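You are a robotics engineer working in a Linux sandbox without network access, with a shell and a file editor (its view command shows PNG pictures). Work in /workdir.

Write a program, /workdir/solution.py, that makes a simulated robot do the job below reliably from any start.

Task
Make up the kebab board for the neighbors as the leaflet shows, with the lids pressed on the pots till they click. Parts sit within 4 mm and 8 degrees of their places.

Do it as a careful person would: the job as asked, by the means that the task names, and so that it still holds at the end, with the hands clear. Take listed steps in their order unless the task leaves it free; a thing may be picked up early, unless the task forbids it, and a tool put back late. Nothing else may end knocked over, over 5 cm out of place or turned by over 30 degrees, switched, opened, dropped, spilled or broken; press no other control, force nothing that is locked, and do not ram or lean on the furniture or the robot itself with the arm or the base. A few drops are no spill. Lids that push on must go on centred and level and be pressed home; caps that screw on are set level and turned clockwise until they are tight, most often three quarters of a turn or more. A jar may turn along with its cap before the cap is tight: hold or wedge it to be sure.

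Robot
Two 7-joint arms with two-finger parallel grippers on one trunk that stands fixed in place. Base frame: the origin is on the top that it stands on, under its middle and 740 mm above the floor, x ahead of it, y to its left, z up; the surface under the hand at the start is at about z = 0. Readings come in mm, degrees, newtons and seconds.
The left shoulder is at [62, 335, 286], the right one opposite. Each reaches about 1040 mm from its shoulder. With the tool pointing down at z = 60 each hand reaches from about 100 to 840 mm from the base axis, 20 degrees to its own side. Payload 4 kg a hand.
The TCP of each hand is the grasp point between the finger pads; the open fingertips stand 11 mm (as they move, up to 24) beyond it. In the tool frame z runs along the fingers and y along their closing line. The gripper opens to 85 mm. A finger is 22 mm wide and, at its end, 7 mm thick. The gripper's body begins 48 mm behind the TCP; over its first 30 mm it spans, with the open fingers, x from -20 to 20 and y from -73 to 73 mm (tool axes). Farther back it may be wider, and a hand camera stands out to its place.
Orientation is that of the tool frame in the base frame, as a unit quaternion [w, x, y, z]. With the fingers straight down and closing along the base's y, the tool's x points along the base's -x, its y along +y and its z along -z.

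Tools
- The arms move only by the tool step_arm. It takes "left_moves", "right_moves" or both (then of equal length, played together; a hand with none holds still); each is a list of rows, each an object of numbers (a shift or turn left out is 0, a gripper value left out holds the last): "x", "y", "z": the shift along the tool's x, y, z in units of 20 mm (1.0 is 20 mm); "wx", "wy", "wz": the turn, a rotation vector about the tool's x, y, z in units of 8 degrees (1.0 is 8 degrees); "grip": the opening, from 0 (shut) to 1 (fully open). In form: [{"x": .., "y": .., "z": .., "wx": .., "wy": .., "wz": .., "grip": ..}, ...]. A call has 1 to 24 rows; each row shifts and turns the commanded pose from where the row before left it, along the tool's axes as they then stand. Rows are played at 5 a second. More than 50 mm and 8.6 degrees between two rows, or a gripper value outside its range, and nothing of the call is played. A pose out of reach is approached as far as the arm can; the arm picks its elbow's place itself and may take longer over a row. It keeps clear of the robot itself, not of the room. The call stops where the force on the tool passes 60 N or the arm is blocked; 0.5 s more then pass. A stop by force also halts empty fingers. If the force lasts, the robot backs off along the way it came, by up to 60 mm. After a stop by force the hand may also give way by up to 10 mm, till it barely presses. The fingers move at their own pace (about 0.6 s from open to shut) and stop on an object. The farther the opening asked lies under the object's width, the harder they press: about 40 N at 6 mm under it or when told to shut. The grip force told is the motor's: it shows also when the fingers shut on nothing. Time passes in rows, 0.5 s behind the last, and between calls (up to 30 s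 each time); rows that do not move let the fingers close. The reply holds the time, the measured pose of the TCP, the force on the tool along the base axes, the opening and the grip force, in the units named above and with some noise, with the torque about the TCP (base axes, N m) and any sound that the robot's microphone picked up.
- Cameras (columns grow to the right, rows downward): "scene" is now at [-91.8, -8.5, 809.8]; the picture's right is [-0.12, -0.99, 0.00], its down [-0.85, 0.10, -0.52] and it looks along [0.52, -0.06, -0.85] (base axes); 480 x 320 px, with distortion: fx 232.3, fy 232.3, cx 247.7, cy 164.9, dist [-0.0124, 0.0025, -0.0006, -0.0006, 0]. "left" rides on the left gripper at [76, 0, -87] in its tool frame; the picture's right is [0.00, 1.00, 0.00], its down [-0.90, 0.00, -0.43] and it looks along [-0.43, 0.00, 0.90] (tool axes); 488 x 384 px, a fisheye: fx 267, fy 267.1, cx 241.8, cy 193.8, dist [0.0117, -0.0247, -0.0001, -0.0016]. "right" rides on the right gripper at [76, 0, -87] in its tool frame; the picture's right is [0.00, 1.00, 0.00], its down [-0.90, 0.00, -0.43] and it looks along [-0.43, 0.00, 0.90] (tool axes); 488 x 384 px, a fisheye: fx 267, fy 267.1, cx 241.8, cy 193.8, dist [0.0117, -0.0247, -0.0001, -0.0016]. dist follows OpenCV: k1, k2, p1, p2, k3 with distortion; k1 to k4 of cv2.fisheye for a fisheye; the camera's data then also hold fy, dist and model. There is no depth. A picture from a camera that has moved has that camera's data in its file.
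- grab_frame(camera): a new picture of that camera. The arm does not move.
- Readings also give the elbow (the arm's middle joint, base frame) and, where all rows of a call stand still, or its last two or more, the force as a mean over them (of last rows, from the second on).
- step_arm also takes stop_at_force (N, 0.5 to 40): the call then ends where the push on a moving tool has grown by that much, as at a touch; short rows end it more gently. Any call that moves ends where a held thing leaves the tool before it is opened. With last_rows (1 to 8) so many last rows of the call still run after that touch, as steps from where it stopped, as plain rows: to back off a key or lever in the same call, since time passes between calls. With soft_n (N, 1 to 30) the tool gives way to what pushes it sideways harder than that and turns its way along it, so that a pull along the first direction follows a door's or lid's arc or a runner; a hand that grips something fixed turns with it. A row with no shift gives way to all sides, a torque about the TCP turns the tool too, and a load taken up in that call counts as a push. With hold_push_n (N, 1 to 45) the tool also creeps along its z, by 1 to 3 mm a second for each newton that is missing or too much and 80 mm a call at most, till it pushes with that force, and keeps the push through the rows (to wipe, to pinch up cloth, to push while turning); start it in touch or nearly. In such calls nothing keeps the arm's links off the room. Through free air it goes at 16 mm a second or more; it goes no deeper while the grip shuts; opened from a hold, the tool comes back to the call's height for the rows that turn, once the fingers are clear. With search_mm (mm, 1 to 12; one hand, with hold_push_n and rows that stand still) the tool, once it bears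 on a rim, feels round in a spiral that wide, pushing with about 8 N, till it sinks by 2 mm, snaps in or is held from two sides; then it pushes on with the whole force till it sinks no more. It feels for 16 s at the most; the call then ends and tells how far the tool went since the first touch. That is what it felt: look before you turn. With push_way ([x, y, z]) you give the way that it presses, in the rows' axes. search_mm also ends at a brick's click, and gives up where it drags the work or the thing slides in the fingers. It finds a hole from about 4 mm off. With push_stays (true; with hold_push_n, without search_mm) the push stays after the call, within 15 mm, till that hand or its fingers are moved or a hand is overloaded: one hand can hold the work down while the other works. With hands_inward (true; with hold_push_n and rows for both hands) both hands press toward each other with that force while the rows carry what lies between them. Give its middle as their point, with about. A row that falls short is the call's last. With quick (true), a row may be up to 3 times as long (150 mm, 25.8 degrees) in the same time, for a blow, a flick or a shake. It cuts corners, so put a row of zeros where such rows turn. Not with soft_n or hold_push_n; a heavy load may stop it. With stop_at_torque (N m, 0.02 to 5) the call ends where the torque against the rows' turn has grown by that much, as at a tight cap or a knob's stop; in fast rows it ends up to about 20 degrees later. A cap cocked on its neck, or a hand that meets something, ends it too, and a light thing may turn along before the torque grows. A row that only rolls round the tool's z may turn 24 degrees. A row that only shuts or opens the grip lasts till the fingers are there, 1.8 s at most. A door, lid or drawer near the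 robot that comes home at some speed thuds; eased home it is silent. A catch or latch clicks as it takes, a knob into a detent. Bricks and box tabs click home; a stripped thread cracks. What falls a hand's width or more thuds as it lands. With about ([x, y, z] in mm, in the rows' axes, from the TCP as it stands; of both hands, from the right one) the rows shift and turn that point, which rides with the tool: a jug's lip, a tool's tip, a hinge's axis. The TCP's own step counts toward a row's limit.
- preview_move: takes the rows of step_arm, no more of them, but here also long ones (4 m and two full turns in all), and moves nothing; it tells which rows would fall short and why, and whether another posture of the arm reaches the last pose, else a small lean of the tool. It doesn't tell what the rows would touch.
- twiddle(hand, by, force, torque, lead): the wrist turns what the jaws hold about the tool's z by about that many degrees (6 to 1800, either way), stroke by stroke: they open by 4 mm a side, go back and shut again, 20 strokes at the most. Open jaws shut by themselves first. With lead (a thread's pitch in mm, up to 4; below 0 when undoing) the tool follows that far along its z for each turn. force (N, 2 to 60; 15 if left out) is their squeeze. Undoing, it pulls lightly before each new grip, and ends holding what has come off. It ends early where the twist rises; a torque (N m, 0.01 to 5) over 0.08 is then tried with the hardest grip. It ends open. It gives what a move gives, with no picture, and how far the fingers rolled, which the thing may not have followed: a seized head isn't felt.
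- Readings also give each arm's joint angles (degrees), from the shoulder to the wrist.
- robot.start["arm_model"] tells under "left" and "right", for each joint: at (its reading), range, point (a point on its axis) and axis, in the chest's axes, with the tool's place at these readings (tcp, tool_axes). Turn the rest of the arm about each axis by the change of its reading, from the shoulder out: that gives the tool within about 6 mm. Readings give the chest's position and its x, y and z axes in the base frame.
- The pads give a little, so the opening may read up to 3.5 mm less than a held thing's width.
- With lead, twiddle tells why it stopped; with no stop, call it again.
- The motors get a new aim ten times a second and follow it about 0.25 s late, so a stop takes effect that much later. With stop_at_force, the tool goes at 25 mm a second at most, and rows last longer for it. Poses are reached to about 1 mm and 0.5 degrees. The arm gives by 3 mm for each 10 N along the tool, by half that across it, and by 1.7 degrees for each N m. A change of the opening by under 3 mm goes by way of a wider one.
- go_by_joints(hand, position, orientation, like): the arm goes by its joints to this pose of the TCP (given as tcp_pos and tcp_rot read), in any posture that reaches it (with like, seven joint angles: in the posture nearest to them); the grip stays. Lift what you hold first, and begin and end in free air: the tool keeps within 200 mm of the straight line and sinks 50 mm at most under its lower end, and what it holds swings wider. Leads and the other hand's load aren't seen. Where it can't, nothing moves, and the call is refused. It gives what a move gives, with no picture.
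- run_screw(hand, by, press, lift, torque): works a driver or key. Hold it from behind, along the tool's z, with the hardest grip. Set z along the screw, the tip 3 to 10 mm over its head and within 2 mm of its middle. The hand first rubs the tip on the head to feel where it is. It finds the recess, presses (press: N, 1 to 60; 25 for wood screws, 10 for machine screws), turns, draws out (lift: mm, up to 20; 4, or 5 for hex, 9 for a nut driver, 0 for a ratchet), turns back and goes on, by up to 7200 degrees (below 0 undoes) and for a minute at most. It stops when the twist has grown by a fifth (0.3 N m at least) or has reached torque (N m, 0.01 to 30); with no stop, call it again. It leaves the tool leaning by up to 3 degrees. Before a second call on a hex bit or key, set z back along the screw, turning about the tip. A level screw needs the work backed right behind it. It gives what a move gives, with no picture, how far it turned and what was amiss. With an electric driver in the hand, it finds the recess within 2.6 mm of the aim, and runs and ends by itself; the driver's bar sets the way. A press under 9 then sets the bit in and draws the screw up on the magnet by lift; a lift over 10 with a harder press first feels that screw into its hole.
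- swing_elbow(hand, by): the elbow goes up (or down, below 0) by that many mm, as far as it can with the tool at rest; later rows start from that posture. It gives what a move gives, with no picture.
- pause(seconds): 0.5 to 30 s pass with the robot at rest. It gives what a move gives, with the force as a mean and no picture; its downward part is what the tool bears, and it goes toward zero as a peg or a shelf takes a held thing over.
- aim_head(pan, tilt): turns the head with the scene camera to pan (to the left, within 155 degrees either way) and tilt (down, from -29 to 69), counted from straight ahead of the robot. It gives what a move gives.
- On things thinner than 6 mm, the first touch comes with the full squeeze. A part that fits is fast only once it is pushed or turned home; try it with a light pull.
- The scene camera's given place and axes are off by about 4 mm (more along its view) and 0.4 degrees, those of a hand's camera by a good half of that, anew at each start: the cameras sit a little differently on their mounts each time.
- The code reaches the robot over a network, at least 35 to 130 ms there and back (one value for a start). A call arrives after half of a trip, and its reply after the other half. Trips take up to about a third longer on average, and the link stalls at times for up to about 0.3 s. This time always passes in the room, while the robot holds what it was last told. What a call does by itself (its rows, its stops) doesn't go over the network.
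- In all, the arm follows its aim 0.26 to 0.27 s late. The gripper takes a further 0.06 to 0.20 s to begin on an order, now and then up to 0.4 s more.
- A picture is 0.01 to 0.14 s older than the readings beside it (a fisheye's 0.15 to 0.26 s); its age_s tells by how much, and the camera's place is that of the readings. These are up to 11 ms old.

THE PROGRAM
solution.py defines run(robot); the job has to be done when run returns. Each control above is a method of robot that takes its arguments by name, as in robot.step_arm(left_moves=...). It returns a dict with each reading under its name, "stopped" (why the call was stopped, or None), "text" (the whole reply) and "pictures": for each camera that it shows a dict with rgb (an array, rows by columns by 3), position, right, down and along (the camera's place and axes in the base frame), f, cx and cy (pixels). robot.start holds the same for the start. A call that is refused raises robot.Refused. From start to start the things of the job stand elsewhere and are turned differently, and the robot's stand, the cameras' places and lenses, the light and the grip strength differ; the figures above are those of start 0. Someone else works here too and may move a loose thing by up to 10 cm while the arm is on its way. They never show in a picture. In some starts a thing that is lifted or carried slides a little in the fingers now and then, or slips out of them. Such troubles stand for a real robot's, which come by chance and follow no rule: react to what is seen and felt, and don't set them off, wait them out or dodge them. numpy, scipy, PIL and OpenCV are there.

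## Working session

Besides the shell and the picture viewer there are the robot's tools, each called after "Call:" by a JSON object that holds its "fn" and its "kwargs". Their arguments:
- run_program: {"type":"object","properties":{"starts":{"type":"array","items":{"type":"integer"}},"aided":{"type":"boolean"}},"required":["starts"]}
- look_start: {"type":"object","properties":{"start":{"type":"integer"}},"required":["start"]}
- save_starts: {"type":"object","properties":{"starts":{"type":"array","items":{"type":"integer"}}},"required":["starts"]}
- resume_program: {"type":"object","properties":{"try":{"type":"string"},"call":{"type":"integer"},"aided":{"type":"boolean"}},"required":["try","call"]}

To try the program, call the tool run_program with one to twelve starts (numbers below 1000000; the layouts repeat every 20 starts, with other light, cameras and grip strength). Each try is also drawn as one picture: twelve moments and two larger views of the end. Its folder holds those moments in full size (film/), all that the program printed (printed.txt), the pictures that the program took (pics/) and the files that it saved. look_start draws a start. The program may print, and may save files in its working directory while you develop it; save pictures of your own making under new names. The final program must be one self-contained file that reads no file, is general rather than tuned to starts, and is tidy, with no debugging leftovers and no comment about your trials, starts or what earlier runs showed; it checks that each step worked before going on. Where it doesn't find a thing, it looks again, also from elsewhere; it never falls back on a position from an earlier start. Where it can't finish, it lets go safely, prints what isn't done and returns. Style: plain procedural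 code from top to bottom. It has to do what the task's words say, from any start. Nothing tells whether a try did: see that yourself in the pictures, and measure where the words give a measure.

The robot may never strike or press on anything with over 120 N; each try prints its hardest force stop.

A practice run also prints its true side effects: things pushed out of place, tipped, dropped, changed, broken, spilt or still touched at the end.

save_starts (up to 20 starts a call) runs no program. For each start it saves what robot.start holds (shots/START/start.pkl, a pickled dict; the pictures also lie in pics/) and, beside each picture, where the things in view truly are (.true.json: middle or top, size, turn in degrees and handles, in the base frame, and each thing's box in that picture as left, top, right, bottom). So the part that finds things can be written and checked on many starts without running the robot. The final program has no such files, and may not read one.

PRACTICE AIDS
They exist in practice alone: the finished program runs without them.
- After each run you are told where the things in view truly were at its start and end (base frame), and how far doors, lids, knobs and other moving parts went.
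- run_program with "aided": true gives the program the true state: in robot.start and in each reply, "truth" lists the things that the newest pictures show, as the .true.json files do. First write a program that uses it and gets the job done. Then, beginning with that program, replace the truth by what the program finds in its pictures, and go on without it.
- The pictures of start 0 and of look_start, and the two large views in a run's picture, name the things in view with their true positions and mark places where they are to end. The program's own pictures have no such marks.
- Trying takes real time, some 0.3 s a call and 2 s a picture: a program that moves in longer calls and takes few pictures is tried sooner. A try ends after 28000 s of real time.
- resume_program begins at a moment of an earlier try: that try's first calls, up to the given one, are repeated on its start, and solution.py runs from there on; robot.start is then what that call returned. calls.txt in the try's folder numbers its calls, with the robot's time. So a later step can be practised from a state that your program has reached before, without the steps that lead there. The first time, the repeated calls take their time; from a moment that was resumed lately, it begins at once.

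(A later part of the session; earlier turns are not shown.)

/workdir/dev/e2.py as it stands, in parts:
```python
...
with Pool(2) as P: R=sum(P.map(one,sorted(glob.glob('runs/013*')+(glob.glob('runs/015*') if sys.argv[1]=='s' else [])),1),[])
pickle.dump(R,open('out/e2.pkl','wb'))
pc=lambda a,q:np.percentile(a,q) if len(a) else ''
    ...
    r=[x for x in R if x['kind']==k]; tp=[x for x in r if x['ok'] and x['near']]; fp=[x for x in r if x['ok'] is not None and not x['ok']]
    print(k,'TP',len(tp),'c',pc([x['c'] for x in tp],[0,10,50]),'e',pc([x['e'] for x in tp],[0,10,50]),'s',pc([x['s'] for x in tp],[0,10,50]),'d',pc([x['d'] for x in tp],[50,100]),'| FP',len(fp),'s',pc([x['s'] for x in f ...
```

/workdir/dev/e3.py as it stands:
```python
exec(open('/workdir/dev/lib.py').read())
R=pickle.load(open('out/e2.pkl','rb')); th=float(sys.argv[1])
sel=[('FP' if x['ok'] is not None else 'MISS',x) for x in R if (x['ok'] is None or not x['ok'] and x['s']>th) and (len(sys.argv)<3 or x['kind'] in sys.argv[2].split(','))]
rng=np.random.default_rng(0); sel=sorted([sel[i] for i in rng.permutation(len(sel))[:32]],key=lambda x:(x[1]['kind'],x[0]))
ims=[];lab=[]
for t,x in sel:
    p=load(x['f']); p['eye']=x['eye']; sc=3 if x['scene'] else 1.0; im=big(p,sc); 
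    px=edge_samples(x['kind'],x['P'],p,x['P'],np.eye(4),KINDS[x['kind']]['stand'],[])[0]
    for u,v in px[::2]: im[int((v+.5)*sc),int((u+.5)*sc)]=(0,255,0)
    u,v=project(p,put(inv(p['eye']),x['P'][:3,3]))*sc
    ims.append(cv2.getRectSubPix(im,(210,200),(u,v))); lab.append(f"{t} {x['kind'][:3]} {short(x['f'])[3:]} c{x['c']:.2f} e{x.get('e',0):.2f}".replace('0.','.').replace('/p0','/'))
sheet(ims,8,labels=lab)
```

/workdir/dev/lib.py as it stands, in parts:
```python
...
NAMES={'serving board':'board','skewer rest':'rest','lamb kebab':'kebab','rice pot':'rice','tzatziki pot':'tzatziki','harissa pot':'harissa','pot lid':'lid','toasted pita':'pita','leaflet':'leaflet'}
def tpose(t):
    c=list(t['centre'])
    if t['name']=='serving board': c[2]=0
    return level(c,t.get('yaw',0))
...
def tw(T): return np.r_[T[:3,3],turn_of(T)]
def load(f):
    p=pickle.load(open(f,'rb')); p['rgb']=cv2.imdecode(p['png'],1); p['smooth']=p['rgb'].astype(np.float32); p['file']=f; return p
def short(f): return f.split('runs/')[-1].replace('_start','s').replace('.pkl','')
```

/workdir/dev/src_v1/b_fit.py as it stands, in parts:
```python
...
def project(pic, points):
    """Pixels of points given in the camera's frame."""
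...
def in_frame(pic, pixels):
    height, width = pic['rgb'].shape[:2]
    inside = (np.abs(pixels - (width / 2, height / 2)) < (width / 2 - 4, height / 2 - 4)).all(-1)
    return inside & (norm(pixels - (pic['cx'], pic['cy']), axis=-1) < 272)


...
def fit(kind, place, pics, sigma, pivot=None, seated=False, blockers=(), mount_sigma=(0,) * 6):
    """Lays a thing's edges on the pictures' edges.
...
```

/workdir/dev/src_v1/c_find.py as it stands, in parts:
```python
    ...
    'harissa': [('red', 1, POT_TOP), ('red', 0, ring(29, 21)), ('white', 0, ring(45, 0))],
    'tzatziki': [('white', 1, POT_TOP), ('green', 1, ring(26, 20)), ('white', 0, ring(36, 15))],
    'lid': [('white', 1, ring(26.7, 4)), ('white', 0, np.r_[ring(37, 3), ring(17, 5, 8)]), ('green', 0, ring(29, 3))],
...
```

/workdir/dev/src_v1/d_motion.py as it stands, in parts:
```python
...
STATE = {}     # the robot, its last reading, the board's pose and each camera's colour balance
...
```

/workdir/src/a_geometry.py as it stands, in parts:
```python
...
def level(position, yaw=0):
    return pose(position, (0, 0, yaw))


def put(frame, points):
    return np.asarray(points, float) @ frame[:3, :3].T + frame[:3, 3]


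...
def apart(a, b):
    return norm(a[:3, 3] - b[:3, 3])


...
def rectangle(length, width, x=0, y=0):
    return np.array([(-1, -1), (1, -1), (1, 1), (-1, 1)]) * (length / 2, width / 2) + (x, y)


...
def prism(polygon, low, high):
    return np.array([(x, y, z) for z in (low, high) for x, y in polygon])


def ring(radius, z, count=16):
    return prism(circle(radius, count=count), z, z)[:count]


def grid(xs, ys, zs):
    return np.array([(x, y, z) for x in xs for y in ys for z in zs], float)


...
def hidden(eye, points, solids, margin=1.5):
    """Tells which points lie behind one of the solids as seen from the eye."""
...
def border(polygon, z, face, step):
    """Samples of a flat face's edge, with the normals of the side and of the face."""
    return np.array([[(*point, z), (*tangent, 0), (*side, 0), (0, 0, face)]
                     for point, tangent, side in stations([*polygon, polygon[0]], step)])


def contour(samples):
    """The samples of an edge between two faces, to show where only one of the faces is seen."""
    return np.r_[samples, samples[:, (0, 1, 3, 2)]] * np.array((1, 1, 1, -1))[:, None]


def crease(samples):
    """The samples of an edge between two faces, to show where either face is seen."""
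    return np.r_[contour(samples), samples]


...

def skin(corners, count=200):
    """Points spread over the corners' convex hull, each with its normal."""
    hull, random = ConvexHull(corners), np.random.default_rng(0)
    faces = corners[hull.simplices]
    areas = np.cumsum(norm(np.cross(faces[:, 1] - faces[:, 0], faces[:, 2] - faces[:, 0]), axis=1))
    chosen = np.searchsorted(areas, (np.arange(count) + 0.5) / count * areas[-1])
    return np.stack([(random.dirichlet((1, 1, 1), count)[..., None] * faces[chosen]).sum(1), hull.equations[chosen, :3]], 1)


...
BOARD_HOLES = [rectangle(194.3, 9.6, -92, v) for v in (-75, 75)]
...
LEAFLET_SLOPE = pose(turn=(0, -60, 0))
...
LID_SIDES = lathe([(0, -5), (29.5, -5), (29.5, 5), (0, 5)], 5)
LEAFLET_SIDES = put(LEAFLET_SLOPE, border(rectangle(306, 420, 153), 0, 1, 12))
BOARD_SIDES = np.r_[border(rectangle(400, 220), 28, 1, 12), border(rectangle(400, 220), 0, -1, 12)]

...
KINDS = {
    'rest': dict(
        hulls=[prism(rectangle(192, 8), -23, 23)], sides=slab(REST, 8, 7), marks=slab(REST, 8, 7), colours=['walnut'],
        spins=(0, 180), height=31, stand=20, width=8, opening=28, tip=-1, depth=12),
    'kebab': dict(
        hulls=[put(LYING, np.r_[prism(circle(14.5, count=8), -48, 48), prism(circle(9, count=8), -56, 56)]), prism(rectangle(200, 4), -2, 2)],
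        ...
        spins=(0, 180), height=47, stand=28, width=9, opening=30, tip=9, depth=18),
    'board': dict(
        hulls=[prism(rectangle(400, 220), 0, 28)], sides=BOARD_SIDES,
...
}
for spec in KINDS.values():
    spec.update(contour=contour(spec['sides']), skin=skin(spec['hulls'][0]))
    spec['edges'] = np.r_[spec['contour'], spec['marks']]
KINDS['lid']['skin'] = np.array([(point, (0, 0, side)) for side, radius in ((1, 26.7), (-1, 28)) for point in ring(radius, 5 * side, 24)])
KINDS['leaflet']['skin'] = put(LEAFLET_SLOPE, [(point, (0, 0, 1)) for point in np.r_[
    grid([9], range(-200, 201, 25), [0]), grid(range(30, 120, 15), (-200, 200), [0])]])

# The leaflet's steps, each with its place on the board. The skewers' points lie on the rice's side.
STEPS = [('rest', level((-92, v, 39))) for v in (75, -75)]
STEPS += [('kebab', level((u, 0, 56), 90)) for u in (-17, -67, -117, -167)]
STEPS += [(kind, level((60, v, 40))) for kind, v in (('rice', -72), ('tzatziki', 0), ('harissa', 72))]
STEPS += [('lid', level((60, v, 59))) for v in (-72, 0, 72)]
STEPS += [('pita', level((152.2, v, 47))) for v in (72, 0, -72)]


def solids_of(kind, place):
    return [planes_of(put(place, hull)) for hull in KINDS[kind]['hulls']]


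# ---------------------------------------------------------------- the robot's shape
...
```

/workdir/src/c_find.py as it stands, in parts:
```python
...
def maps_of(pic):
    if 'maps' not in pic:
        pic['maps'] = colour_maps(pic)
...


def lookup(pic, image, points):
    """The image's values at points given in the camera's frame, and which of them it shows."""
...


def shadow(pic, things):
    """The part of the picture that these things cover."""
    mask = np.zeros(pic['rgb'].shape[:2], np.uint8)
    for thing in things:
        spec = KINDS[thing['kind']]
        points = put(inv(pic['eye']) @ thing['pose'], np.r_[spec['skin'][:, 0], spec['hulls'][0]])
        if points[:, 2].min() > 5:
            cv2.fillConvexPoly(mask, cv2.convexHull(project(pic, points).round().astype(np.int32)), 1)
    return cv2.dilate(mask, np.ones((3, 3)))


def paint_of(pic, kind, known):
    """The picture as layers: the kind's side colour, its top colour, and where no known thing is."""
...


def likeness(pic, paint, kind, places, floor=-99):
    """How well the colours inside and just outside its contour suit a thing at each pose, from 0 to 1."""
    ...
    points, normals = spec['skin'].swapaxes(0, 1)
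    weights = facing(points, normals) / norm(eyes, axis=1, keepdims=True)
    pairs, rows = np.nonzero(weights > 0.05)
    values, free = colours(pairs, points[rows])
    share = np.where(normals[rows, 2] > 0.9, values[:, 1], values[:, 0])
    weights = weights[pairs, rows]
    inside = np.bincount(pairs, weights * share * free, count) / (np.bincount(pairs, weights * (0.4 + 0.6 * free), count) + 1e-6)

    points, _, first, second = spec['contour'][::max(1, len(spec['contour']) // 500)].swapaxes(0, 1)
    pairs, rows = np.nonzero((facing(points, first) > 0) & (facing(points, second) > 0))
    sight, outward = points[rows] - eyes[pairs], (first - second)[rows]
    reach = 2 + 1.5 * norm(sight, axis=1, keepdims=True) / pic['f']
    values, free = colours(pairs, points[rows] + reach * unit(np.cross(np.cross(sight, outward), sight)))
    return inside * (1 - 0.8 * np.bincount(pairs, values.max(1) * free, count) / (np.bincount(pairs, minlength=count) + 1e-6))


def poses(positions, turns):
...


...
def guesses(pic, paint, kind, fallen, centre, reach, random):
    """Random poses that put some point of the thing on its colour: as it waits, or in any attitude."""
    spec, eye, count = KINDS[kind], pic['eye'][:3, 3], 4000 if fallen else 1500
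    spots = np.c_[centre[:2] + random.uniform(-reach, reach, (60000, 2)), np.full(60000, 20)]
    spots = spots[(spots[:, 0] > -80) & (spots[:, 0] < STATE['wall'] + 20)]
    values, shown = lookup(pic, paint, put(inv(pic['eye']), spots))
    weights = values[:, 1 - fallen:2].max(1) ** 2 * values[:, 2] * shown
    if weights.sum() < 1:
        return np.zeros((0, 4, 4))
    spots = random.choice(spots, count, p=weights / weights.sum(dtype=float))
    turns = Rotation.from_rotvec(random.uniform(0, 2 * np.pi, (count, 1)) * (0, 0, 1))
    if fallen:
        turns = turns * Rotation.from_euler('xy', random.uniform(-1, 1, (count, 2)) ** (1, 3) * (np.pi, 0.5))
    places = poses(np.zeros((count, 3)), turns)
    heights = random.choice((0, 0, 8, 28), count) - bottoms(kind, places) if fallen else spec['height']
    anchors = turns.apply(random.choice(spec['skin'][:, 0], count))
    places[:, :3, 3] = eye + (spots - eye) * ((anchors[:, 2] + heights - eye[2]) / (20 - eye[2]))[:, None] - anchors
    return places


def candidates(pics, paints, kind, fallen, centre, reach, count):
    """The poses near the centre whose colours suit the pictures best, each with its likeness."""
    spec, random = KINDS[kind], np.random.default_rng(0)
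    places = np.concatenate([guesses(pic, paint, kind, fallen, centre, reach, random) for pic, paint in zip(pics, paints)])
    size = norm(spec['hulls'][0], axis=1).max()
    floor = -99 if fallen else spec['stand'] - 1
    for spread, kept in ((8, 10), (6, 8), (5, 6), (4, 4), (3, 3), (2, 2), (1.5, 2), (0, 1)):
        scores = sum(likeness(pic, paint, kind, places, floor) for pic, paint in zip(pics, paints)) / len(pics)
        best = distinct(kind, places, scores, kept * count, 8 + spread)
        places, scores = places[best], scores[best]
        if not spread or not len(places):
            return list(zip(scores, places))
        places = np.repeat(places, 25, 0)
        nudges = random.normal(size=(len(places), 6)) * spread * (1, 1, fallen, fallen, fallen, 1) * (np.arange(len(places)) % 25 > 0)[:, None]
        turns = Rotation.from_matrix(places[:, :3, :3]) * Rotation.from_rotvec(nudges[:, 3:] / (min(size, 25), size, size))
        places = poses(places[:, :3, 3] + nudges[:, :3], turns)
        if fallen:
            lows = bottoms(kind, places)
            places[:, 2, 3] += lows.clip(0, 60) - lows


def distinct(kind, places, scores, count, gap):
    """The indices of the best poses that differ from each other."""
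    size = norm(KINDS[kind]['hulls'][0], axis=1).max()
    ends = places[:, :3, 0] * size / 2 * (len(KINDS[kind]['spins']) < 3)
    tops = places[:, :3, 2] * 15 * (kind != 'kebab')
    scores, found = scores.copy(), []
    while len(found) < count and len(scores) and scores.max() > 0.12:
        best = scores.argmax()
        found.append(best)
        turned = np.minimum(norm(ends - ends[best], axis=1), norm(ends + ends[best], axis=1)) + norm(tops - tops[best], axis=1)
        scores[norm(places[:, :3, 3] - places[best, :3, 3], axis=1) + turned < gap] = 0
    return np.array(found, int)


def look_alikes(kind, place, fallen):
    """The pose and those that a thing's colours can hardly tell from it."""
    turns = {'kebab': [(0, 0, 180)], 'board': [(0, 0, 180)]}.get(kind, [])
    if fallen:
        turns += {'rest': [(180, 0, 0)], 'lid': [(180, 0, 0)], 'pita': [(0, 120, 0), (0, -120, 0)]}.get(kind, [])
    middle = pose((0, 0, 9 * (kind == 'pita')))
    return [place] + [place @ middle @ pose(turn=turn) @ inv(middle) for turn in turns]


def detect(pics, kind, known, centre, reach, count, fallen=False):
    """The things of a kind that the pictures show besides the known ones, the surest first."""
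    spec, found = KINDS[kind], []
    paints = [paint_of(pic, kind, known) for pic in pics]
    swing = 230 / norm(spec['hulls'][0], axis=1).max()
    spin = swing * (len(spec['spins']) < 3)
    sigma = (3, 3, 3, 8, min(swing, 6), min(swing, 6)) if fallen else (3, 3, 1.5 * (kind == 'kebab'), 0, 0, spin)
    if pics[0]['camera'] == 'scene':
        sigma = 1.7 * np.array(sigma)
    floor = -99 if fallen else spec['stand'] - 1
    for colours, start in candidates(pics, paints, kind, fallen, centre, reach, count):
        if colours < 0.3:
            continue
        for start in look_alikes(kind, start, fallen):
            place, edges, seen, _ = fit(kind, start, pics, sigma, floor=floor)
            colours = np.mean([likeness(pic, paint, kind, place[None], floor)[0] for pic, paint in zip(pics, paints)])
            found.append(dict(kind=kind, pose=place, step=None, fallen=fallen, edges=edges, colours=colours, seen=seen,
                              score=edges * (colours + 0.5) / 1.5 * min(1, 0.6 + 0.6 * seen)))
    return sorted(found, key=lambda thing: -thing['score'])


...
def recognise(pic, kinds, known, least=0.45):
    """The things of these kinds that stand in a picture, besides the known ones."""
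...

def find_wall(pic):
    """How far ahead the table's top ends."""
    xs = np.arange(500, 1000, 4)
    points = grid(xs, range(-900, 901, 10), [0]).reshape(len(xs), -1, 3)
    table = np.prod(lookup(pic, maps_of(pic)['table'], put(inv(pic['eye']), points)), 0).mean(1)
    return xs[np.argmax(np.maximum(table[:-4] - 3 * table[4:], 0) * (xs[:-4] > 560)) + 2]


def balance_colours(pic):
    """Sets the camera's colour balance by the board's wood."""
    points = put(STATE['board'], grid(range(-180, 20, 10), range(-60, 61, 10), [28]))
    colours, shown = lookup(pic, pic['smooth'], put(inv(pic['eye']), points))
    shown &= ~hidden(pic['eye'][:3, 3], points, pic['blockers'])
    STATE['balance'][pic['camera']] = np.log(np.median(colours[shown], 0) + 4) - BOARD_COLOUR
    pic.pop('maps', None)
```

```bash
cd /workdir && python3 - <<'E'
s=open('src/a_geometry.py').read()
a=s.index("    'board': dict("); b=s.index("# The leaflet's steps")
s=s[:a]+"""}
for spec in KINDS.values():
    spec.update(contour=contour(spec['sides']), skin=skin(spec['hulls'][0]))
    spec['edges'] = np.r_[spec['contour'], spec['marks']]
KINDS['lid']['skin'] = np.array([(point, (0, 0, side)) for side, radius in ((1, 26.7), (-1, 28)) for point in ring(radius, 5 * side, 24)])

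# The two large things have points that show their colour, and points around them that do not.
KINDS['board'] = dict(
    hulls=[prism(rectangle(400, 220), 0, 28)], colour='warm',
    edges=np.concatenate([crease(BOARD_SIDES)] + [crease(border(hole[::-1], 28, 1, 9)) for hole in BOARD_HOLES]),
    inside=grid(range(-185, 186, 74), (-98, -40, 40, 98), [28]),
    around=np.r_[grid(range(-180, 181, 60), (-135, 135), [14]), grid((-225, 225), (-80, 0, 80), [14])])
KINDS['leaflet'] = dict(
    hulls=[np.array([(x, y, z) for y in (-210, 210) for x, z in ((0, 0), (153, 265), (240, 0))])], colour='paper',
    edges=put(LEAFLET_SLOPE, crease(border(rectangle(306, 420, 153), 0, 1, 12))),
    inside=put(LEAFLET_SLOPE, np.r_[grid([9], range(-200, 201, 50), [0]), grid((30, 60, 90), (-200, 200), [0])]),
    around=np.r_[grid([-10], range(-200, 201, 50), [0]), put(LEAFLET_SLOPE, grid((10, 25), (-224, 224), [0]))])

"""+s[b:]
s=s.replace("LEAFLET_SIDES = put(LEAFLET_SLOPE, border(rectangle(306, 420, 153), 0, 1, 12))\n","")
open('src/a_geometry.py','w').write(s)

s=open('src/c_find.py').read()
s=s.replace("""{'kebab': [(0, 0, 180)], 'board': [(0, 0, 180)]}.get(kind, [])""","""[(0, 0, 180)] if kind == 'kebab' else []""")
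s=s.replace("""    if pics[0]['camera'] == 'scene':
        sigma = 1.7 * np.array(sigma)
""","")
s=s.replace("""def find_wall(pic):""",'''def large_likeness(pic, kind, places):
    spec, to_camera = KINDS[kind], (inv(pic['eye']) @ places).astype(np.float32)
    inside, around = (np.prod(lookup(pic, maps_of(pic)[spec['colour']], points @ to_camera[:, :3, :3].swapaxes(1, 2)
                                     + to_camera[:, None, :3, 3]), 0).mean(1) for points in (spec['inside'], spec['around']))
    return inside * (1 - around)


def large_candidates(pic, kind, spots, yaws, count):
    """The poses of the board or a leaflet, at these spots and turns, whose colours suit the picture best."""
    scores = np.array([large_likeness(pic, kind, poses(spots, Rotation.from_euler('z', yaw, degrees=True))) for yaw in yaws])
    best, found = scores.max(0), []
    for _ in range(count):
        found.append(level(spots[best.argmax()], yaws[scores[:, best.argmax()].argmax()]))
        best[norm(spots - found[-1][:3, 3], axis=1) < 200] = 0
    return found


def find_board(pic):
    """The board's pose and the share of its edges that were found."""
    place, = large_candidates(pic, 'board', grid(range(150, 650, 12), range(-500, 501, 12), [0]), range(0, 180, 4), 1)
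    fits = [fit('board', place @ level((0, 0, 0), yaw), [pic], (7, 7, 0, 0, 0, 2))[:2] for yaw in (0, 180)]
    return max(fits, key=lambda result: result[1])


def find_leaflets(pic):
    places = large_candidates(pic, 'leaflet', grid(range(250, STATE['wall'] - 100, 8), range(-1000, 1001, 12), [0]), range(-20, 21, 4), 3)
    fits = [fit('leaflet', place, [pic], (10, 10, 0, 0, 0, 3))[:2] for place in places]
    fits = [result for result in fits if large_likeness(pic, 'leaflet', result[0][None])[0] > 0.4]
    least = min(0.66, max((edges for _, edges in fits), default=0))
    return [place for place, edges in fits if edges >= least]


def find_wall(pic):''')
open('src/c_find.py','w').write(s)
E
cat > dev/e1.py <<'E'
exec(open('/workdir/dev/lib.py').read())
from multiprocessing import Pool
cv2.setNumThreads(1)
def one(d):
    p=load(d+'/p000.pkl'); STATE.clear(); STATE.update(balance={},wall=800)
    B=tpose([t for t in p['truth'] if 'board' in t['name']][0]); t=time.time()
    F,q=find_board(p); STATE['board']=F; balance_colours(p)
    m=fit('board',B,[p],(0,)*6,mount_sigma=(4,4,6,.5,.5,.4))[3]; p['eye']=p['eye']@m
    w=find_wall(p); STATE['wall']=w
    L=find_leaflets(p)
    print(short(d),tw(inv(B)@F)[[0,1,5]],'%.2f'%q,'wall',w,*['(%d %d y%d e%.2f c%.2f)'%(x[0,3],x[1,3]-B[1,3],tw(x)[5],fit('leaflet',x,[p],(1,1,0,0,0,1))[1],large_likeness(p,'leaflet',x[None])[0]) for x in L[:4]],round(time.time()-t,1),flush=True)
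with Pool(2) as P: P.map(one,sorted(glob.glob('runs/00[789]*'),key=lambda d:int(d.split('start')[1]))+sorted(glob.glob('runs/01[35]*')),1)
E
python3 dev/e1.py
```

```text
007s1 [-4.56  2.7  -0.29] 0.80 wall 728 (519 889 y0 e0.77 c0.64) (504 -6 y0 e0.78 c0.65) 2.5
007s0 [ 2.06 -3.2  -0.81] 0.84 wall 728 (515 0 y-2 e0.69 c0.79) 2.5
008s3 [-4.62  3.36 -0.36] 0.86 wall 680 (472 -22 y3 e0.71 c0.99) 2.2
008s2 [-9.09  4.46 -0.27] 0.83 wall 732 (462 2 y-3 e0.85 c0.54) 2.3
008s4 [-5.74  4.95  0.04] 0.80 wall 676 (471 -38 y0 e0.70 c0.80) 2.1
008s5 [-11.07  -0.68   0.24] 0.82 wall 688 (442 -15 y0 e0.86 c0.72) 2.0
008s6 [-5.14  4.11 -0.24] 0.84 wall 724 (524 7 y0 e0.74 c0.76) 2.1
008s7 [-11.53  10.79  -0.56] 0.83 wall 728 (485 -10 y0 e0.82 c0.98) (526 886 y0 e0.78 c0.41) 2.2
008s8 [-3.93 -2.14 -0.5 ] 0.84 wall 732 (483 -33 y9 e0.82 c0.92) 2.3
008s9 [-1.7   7.31 -0.46] 0.79 wall 724 (508 -23 y2 e0.73 c0.63) 2.3
008s10 [-6.61  4.91 -0.24] 0.84 wall 724 (513 6 y0 e0.75 c0.91) 2.2
009s11 [ 2.14 -0.87  0.17] 0.82 wall 724 (474 37 y3 e0.82 c1.00) (526 914 y0 e0.67 c0.62) 2.2
009s12 [-14.79   3.94  -0.25] 0.81 wall 740 (507 4 y0 e0.74 c0.89) 2.1
009s13 [-4.94  4.75  0.29] 0.81 wall 736 (435 11 y0 e0.83 c0.76) (529 894 y0 e0.76 c0.77) 2.1
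009s14 [-1.88  2.41  0.16] 0.80 wall 676 (438 10 y-3 e0.80 c0.85) 2.2
009s15 [-4.44  0.92  0.32] 0.82 wall 740 (525 890 y0 e0.84 c0.71) (486 8 y-3 e0.85 c0.77) 2.4
009s16 [-5.42  1.91 -0.24] 0.86 wall 728 (506 -8 y-6 e0.75 c0.70) 2.3
009s17 [-6.85  2.41  0.24] 0.86 wall 724 (501 8 y-4 e0.77 c0.69) (523 882 y0 e0.67 c0.41) 2.4
009s18 [-1.18  0.89  0.6 ] 0.84 wall 680 (457 -40 y0 e0.82 c0.87) 2.6
009s19 [0.63 2.85 0.24] 0.79 wall 728 (520 -4 y0 e0.69 c0.80) 2.7
013s1 [-4.68  2.69 -0.3 ] 0.80 wall 728 (503 -6 y0 e0.78 c0.81) (519 889 y0 e0.76 c0.77) 2.4
013s10 [-6.6   4.91 -0.24] 0.84 wall 724 (511 5 y0 e0.73 c0.90) (521 875 y0 e0.83 c0.43) 2.8
013s2 [-9.1   4.46 -0.27] 0.83 wall 732 (462 2 y-3 e0.85 c0.51) 3.0
013s3 [-4.77  3.32 -0.2 ] 0.87 wall 680 (472 -23 y3 e0.70 c0.99) (469 865 y0 e0.81 c0.58) 2.4
013s4 [-5.67  4.92  0.04] 0.80 wall 676 (470 871 y0 e0.76 c0.72) (466 -39 y0 e0.68 c0.67) 2.5
013s5 [-11.02  -0.61   0.24] 0.83 wall 684 (442 -15 y0 e0.84 c0.71) (481 882 y0 e0.78 c0.54) 2.6
013s6 [-5.09  4.11 -0.21] 0.84 wall 724 (525 8 y0 e0.71 c0.80) (515 876 y0 e0.74 c0.61) 2.8
013s7 [-11.56  10.81  -0.57] 0.84 wall 728 (485 -10 y0 e0.82 c0.99) (526 886 y0 e0.81 c0.46) 3.1
013s8 [-4.06 -2.22 -0.46] 0.83 wall 736 (483 -34 y9 e0.83 c0.92) 2.7
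013s9 [-1.9   7.18 -0.5 ] 0.79 wall 724 (509 -23 y2 e0.75 c0.65) (518 871 y0 e0.80 c0.42) 3.2
015s11 [ 2.37 -0.95  0.16] 0.82 wall 724 (474 36 y3 e0.81 c1.00) (525 914 y0 e0.78 c0.81) 3.0
015s12 [-15.04   4.06  -0.22] 0.81 wall 736 (506 4 y0 e0.76 c0.85) 2.5
015s13 [-5.18  4.62  0.23] 0.81 wall 736 (529 894 y0 e0.81 c0.79) (436 11 y0 e0.82 c0.71) 3.1
015s14 [-1.87  2.36  0.17] 0.79 wall 680 (439 9 y-3 e0.80 c0.83) (479 878 y0 e0.80 c0.42) 2.9
015s15 [-4.64  0.92  0.29] 0.82 wall 736 (486 8 y-3 e0.84 c0.84) (525 891 y0 e0.80 c0.78) 2.6
015s16 [-5.36  1.91 -0.24] 0.86 wall 728 (506 -8 y-6 e0.76 c0.69) (527 879 y0 e0.80 c0.67) 2.6
015s17 [-7.01  2.17  0.28] 0.86 wall 724 (525 883 y0 e0.81 c0.57) (501 8 y-4 e0.77 c0.63) 2.4
015s18 [-1.32  0.94  0.62] 0.84 wall 680 (457 -40 y1 e0.84 c0.86) (478 883 y0 e0.75 c0.76) 2.6
```

```bash
cd /workdir && cat > dev/e4.py <<'E'
exec(open('/workdir/dev/lib.py').read())
from multiprocessing import Pool
cv2.setNumThreads(1)
PARTS=['rest','kebab','rice','tzatziki','harissa','lid','pita']
def one(d):
    ps=[load(f) for f in sorted(glob.glob(d+'/p*.pkl'))]; out=[]
    p=ps[0]; STATE.clear(); B=tpose([t for t in p['truth'] if 'board' in t['name']][0]); STATE.update(balance={},wall=800,board=B)
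    balance_colours(p); balance_colours(ps[2]); balance_colours(ps[9]); STATE['wall']=find_wall(p)
    L=[s for x in find_leaflets(p) for s in solids_of('leaflet',x)]
    alltr={(t['name'],tuple(t['centre'])):t for p in ps for t in p['truth'] if NAMES.get(t['name']) in PARTS}.values()
    for p in ps[5:8]+ps[12:16]:
        p['blockers']=p['blockers']+L
        t0=time.time(); F=recognise(p,PARTS,[dict(kind='board',pose=B)],0.25); dt=time.time()-t0
        used=set()
        for t in F:
            k,P=t['kind'],t['pose']; tr=[tpose(x) for x in alltr if NAMES[x['name']]==k]
            j=int(np.argmin([apart(P,T) for T in tr])) if tr else -1; ok=j>=0 and apart(P,tr[j])<15
            if ok: used.add((k,j))
            out.append(dict(f=p['file'],kind=k,ok=ok,c=t['colours'],e=t['edges'],v=t['seen'],s=t['score'],P=P,err=tw(inv(tr[j])@P) if tr else None,d=apart(P,tr[j]) if tr else 0,scene=False,dt=dt,eye=p['eye'],r=norm((P-p['eye'])[:2,3])))
        for k in PARTS:
            for j,T in enumerate([tpose(x) for x in alltr if NAMES[x['name']]==k]):
                V=put(T,KINDS[k]['hulls'][0]); eye=p['eye'][:3,3]
                vis=in_frame(p,project(p,put(inv(p['eye']),V))).all() and norm(T[:2,3]-eye[:2])<0.9*eye[2] and hidden(eye,V,p['blockers']).mean()<0.2
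                if (k,j) not in used and vis: out.append(dict(f=p['file'],kind=k,ok=None,P=T,scene=False,c=likeness(p,paint_of(p,k,[]),k,T[None],KINDS[k]['stand']-1)[0],eye=p['eye']))
    return out
with Pool(2) as P: R=sum(P.map(one,sorted(glob.glob('runs/00[789]*')),1),[])
pickle.dump(R,open('out/e2.pkl','wb'))
pc=lambda a,q:np.percentile(a,q) if len(a) else ''
for k in PARTS:
    r=[x for x in R if x['kind']==k]; tp=[x for x in r if x['ok']]; fp=[x for x in r if x['ok'] is not None and not x['ok']]
    print(k,'TP',len(tp),'c',pc([x['c'] for x in tp],[0,10,50]),'e',pc([x['e'] for x in tp],[0,10,50]),'s',pc([x['s'] for x in tp],[0,10,50]),'d',pc([x['d'] for x in tp],[50,100]),'| FP',len(fp),'s',pc([x['s'] for x in fp],[50,90,100]),'>.45',sum(x['s']>.45 for x in fp),'miss',sum(x['ok'] is None for x in r),'dt %.1f'%np.mean([x['dt'] for x in tp]), 'flips %d'%sum(abs(x['err'][5])>90 for x in tp) if k=='kebab' else '')
E
sed -i "s/points = put(inv(pic\['eye'\]) @ thing\['pose'\], np.r_\[spec\['skin'\]\[:, 0\], spec\['hulls'\]\[0\]\])/points = put(inv(pic['eye']) @ thing['pose'], np.r_[spec['edges'][:, 0] * (thing['kind'] != 'kebab'), spec['hulls'][0]])/" src/c_find.py
time python3 dev/e4.py
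```

```text
Still running in the background as job /tmp/bash_jobs.1000/6da849e196e2 (pid 4502).
```

```bash
cd /workdir && cat /tmp/bash_jobs.1000/6da849e196e2/stdout /tmp/bash_jobs.1000/6da849e196e2/stderr; python3 dev/e3.py 0.45
```

```text
rest TP 63 c [0.42 0.64 0.83] e [0.49 0.68 0.75] s [0.3  0.54 0.67] d [ 0.54 11.85] | FP 33 s [0.3  0.37 0.56] >.45 1 miss 13 dt 8.8 
kebab TP 108 c [0.55 0.82 0.93] e [0.69 0.76 0.79] s [0.44 0.64 0.75] d [1.53 6.71] | FP 123 s [0.41 0.5  0.6 ] >.45 36 miss 53 dt 8.6 flips 14
rice TP 57 c [0.31 0.65 0.76] e [0.57 0.64 0.73] s [0.26 0.52 0.6 ] d [0.66 4.5 ] | FP 1 s [0.28 0.28 0.28] >.45 0 miss 0 dt 9.9 
tzatziki TP 54 c [0.47 0.74 0.83] e [0.48 0.56 0.66] s [0.28 0.49 0.59] d [0.86 2.04] | FP 83 s [0.29 0.37 0.48] >.45 2 miss 0 dt 9.8 
harissa TP 57 c [0.45 0.63 0.8 ] e [0.64 0.73 0.81] s [0.35 0.54 0.7 ] d [0.79 2.05] | FP 4 s [0.32 0.38 0.39] >.45 0 miss 0 dt 10.1 
lid TP 152 c [0.39 0.73 0.99] e [0.69 0.78 0.86] s [0.39 0.62 0.83] d [0.68 2.44] | FP 57 s [0.28 0.33 0.48] >.45 2 miss 2 dt 9.6 
pita TP 123 c [0.34 0.72 0.88] e [0.51 0.71 0.79] s [0.29 0.61 0.72] d [0.8  9.65] | FP 27 s [0.3  0.38 0.57] >.45 2 miss 0 dt 10.6 

real	10m49.700s
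user	21m2.189s
sys	0m13.493s
```

View /workdir/out/a.png

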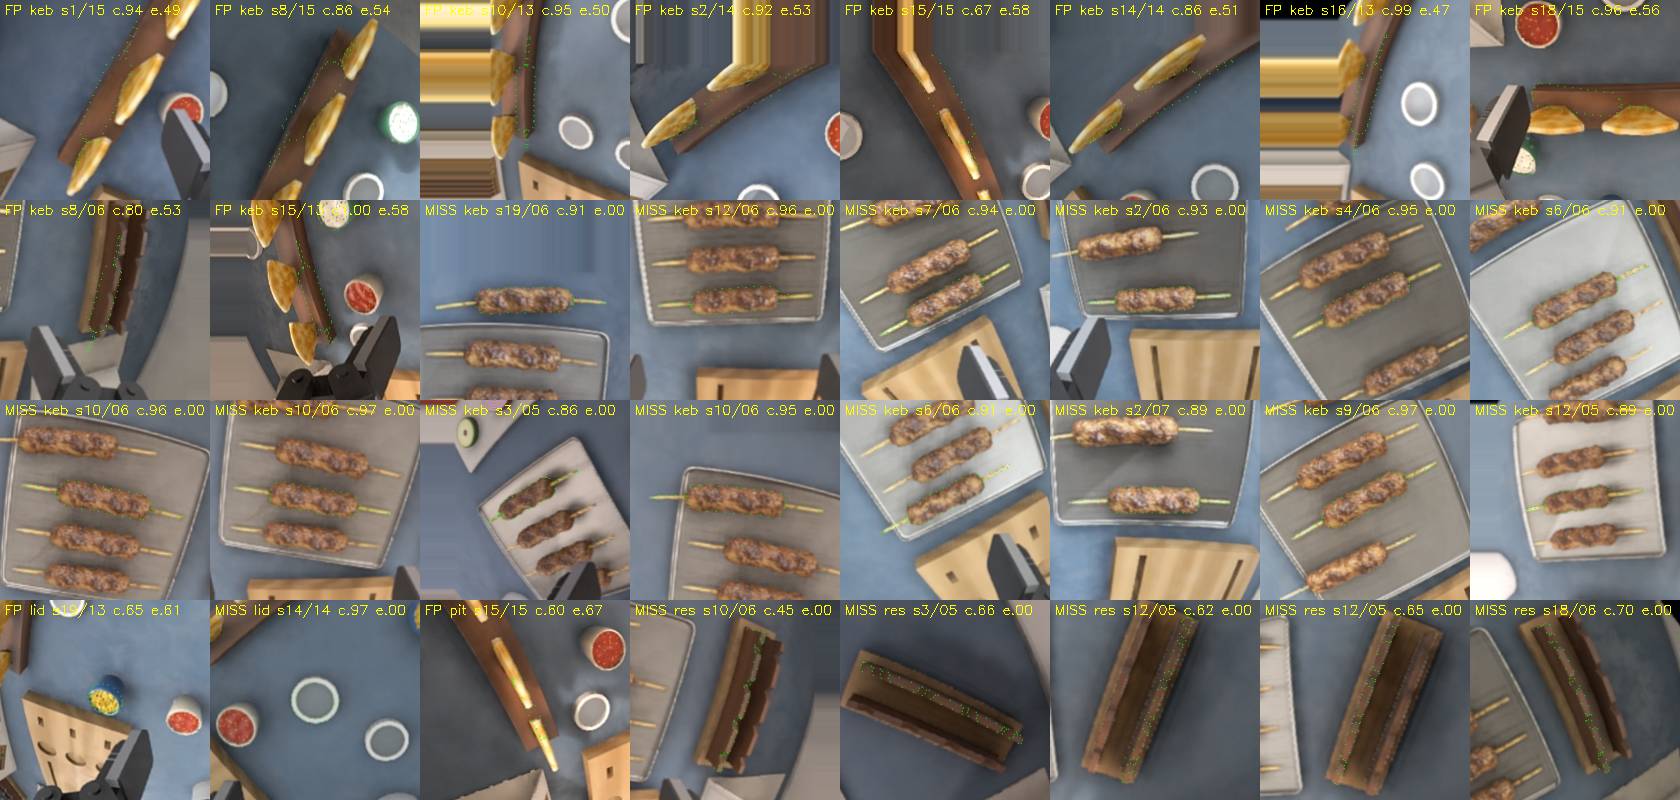

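```bash
cd /workdir && python3 - <<'E'
s=open('src/c_find.py').read()
a=s.index("def distinct("); b=s.index("def look_alikes")
s=s[:a]+'''def distinct(kind, places, scores, count, gap):
    """The indices of the best poses that differ from each other, the more so along a long thing."""
    spec = KINDS[kind]
    length = spec['hulls'][0][:, 0].max()
    ends = places[:, :3, 0] * length / 2 * (len(spec['spins']) < 3)
    tops = places[:, :3, 2] * 15 * (kind != 'kebab')
    scores, found = scores.copy(), []
    while len(found) < count and len(scores) and scores.max() > 0.15:
        best = scores.argmax()
        found.append(best)
        turned = np.minimum(norm(ends - ends[best], axis=1), norm(ends + ends[best], axis=1)) + norm(tops - tops[best], axis=1)
        shifted = norm(put(inv(places[best]), places[:, :3, 3]) * (min(1, 20 / length), 1, 1), axis=1)
        scores[np.hypot(shifted, turned) < gap] = 0
    return np.array(found, int)


'''+s[b:]
s=s.replace("kept * count, 8 + spread)","kept * count, 12 + spread / 2)")
s=s.replace("len(spec['contour']) // 500","len(spec['contour']) // 250")
open('src/c_find.py','w').write(s)
s=open('src/a_geometry.py').read()
s=s.replace("def skin(corners, count=200)","def skin(corners, count=120)")
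open('src/a_geometry.py','w').write(s)
s=open('dev/e4.py').read()
s=s.replace("PARTS=['rest','kebab','rice','tzatziki','harissa','lid','pita']","PARTS=sys.argv[1].split(',') if len(sys.argv)>1 else ['rest','kebab','rice','tzatziki','harissa','lid','pita']")
s=s.replace("for p in ps[5:8]+ps[12:16]:","for p in ps[5:8]+ps[12:16] if len(sys.argv)<3 else ps[5:7] if sys.argv[2]=='l' else ps[12:16]:")
s=s.replace("'| FP',len(fp),","'| FP',len(fp),'e',pc([x['e'] for x in fp],[50,90,100]),")
open('dev/e4.py','w').write(s)
E
time python3 dev/e4.py rest,kebab l; python3 dev/e3.py 0.45
```

```text
rest TP 45 c [0.39 0.61 0.81] e [0.48 0.68 0.75] s [0.31 0.52 0.65] d [ 0.56 13.56] | FP 48 e [0.49 0.63 0.74] s [0.34 0.45 0.58] >.45 5 miss 26 dt 4.0 
kebab TP 129 c [0.63 0.86 0.92] e [0.59 0.75 0.79] s [0.51 0.7  0.74] d [ 1.58 14.68] | FP 39 e [0.44 0.66 0.69] s [0.35 0.61 0.66] >.45 13 miss 9 dt 4.0 flips 42
real	1m34.257s
user	2m54.857s
sys	0m3.260s
```

View /workdir/out/a.png

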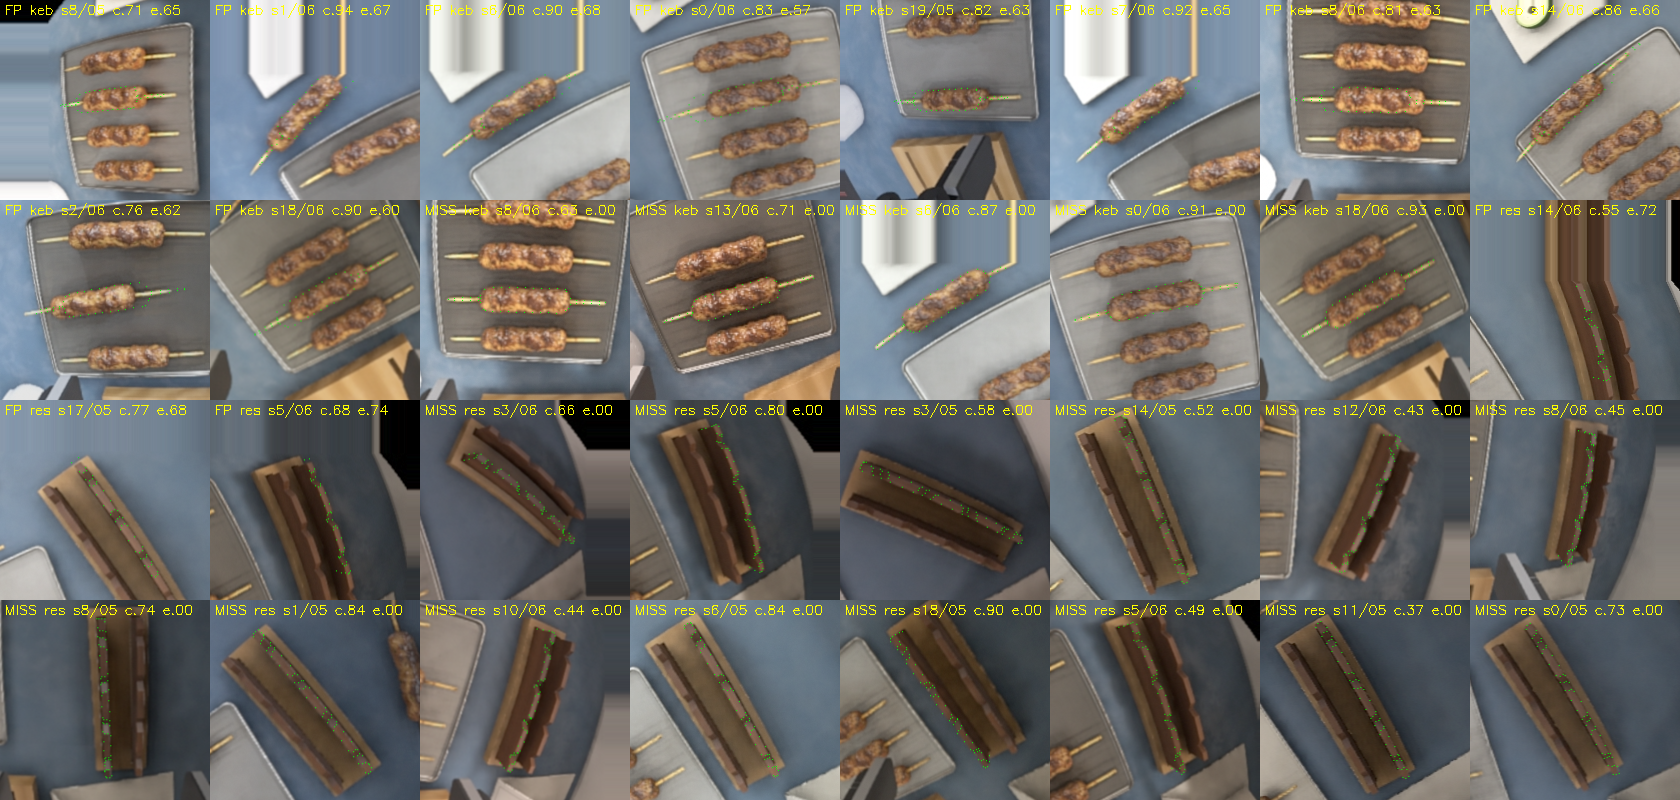

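```bash
cd /workdir && python3 - <<'E'
s=open('src/c_find.py').read()
a=s.index("        places = np.repeat(places, 25, 0)"); b=s.index("        if fallen:\n            lows")
s=s[:a]+'''        places = np.repeat(places, 30, 0)
        nudges = random.normal(size=(len(places), 7)) * spread * (np.arange(len(places)) % 30 / 20)[:, None]
        shifts = (nudges[:, :3] + nudges[:, 6:] * places[:, :3, 0] * (size > 50) * size / 25) * (1, 1, fallen)
        turns = Rotation.from_rotvec(nudges[:, 3:6] * (fallen, fallen, 1) / (min(size, 25), size, size))
        places = poses(places[:, :3, 3] + shifts, Rotation.from_matrix(places[:, :3, :3]) * turns)
'''+s[b:]
s=s.replace("(3, 3, 1.5 * (kind == 'kebab'), 0, 0, spin)","(3 + 3 * (kind in ('rest', 'kebab')), 3, 1.5 * (kind == 'kebab'), 0, 0, spin)")
open('src/c_find.py','w').write(s)
E
time python3 dev/e4.py rest,kebab l; python3 dev/e3.py 0.45
```

```text
rest TP 63 c [0.39 0.5  0.79] e [0.39 0.67 0.75] s [0.28 0.48 0.64] d [ 0.57 14.79] | FP 24 e [0.46 0.61 0.74] s [0.33 0.45 0.58] >.45 3 miss 14 dt 4.5 
kebab TP 136 c [0.77 0.87 0.91] e [0.63 0.76 0.79] s [0.51 0.71 0.74] d [ 1.4  12.24] | FP 28 e [0.43 0.63 0.7 ] s [0.32 0.54 0.67] >.45 7 miss 3 dt 4.5 flips 39
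real	1m42.678s
user	3m11.473s
sys	0m3.428s
```

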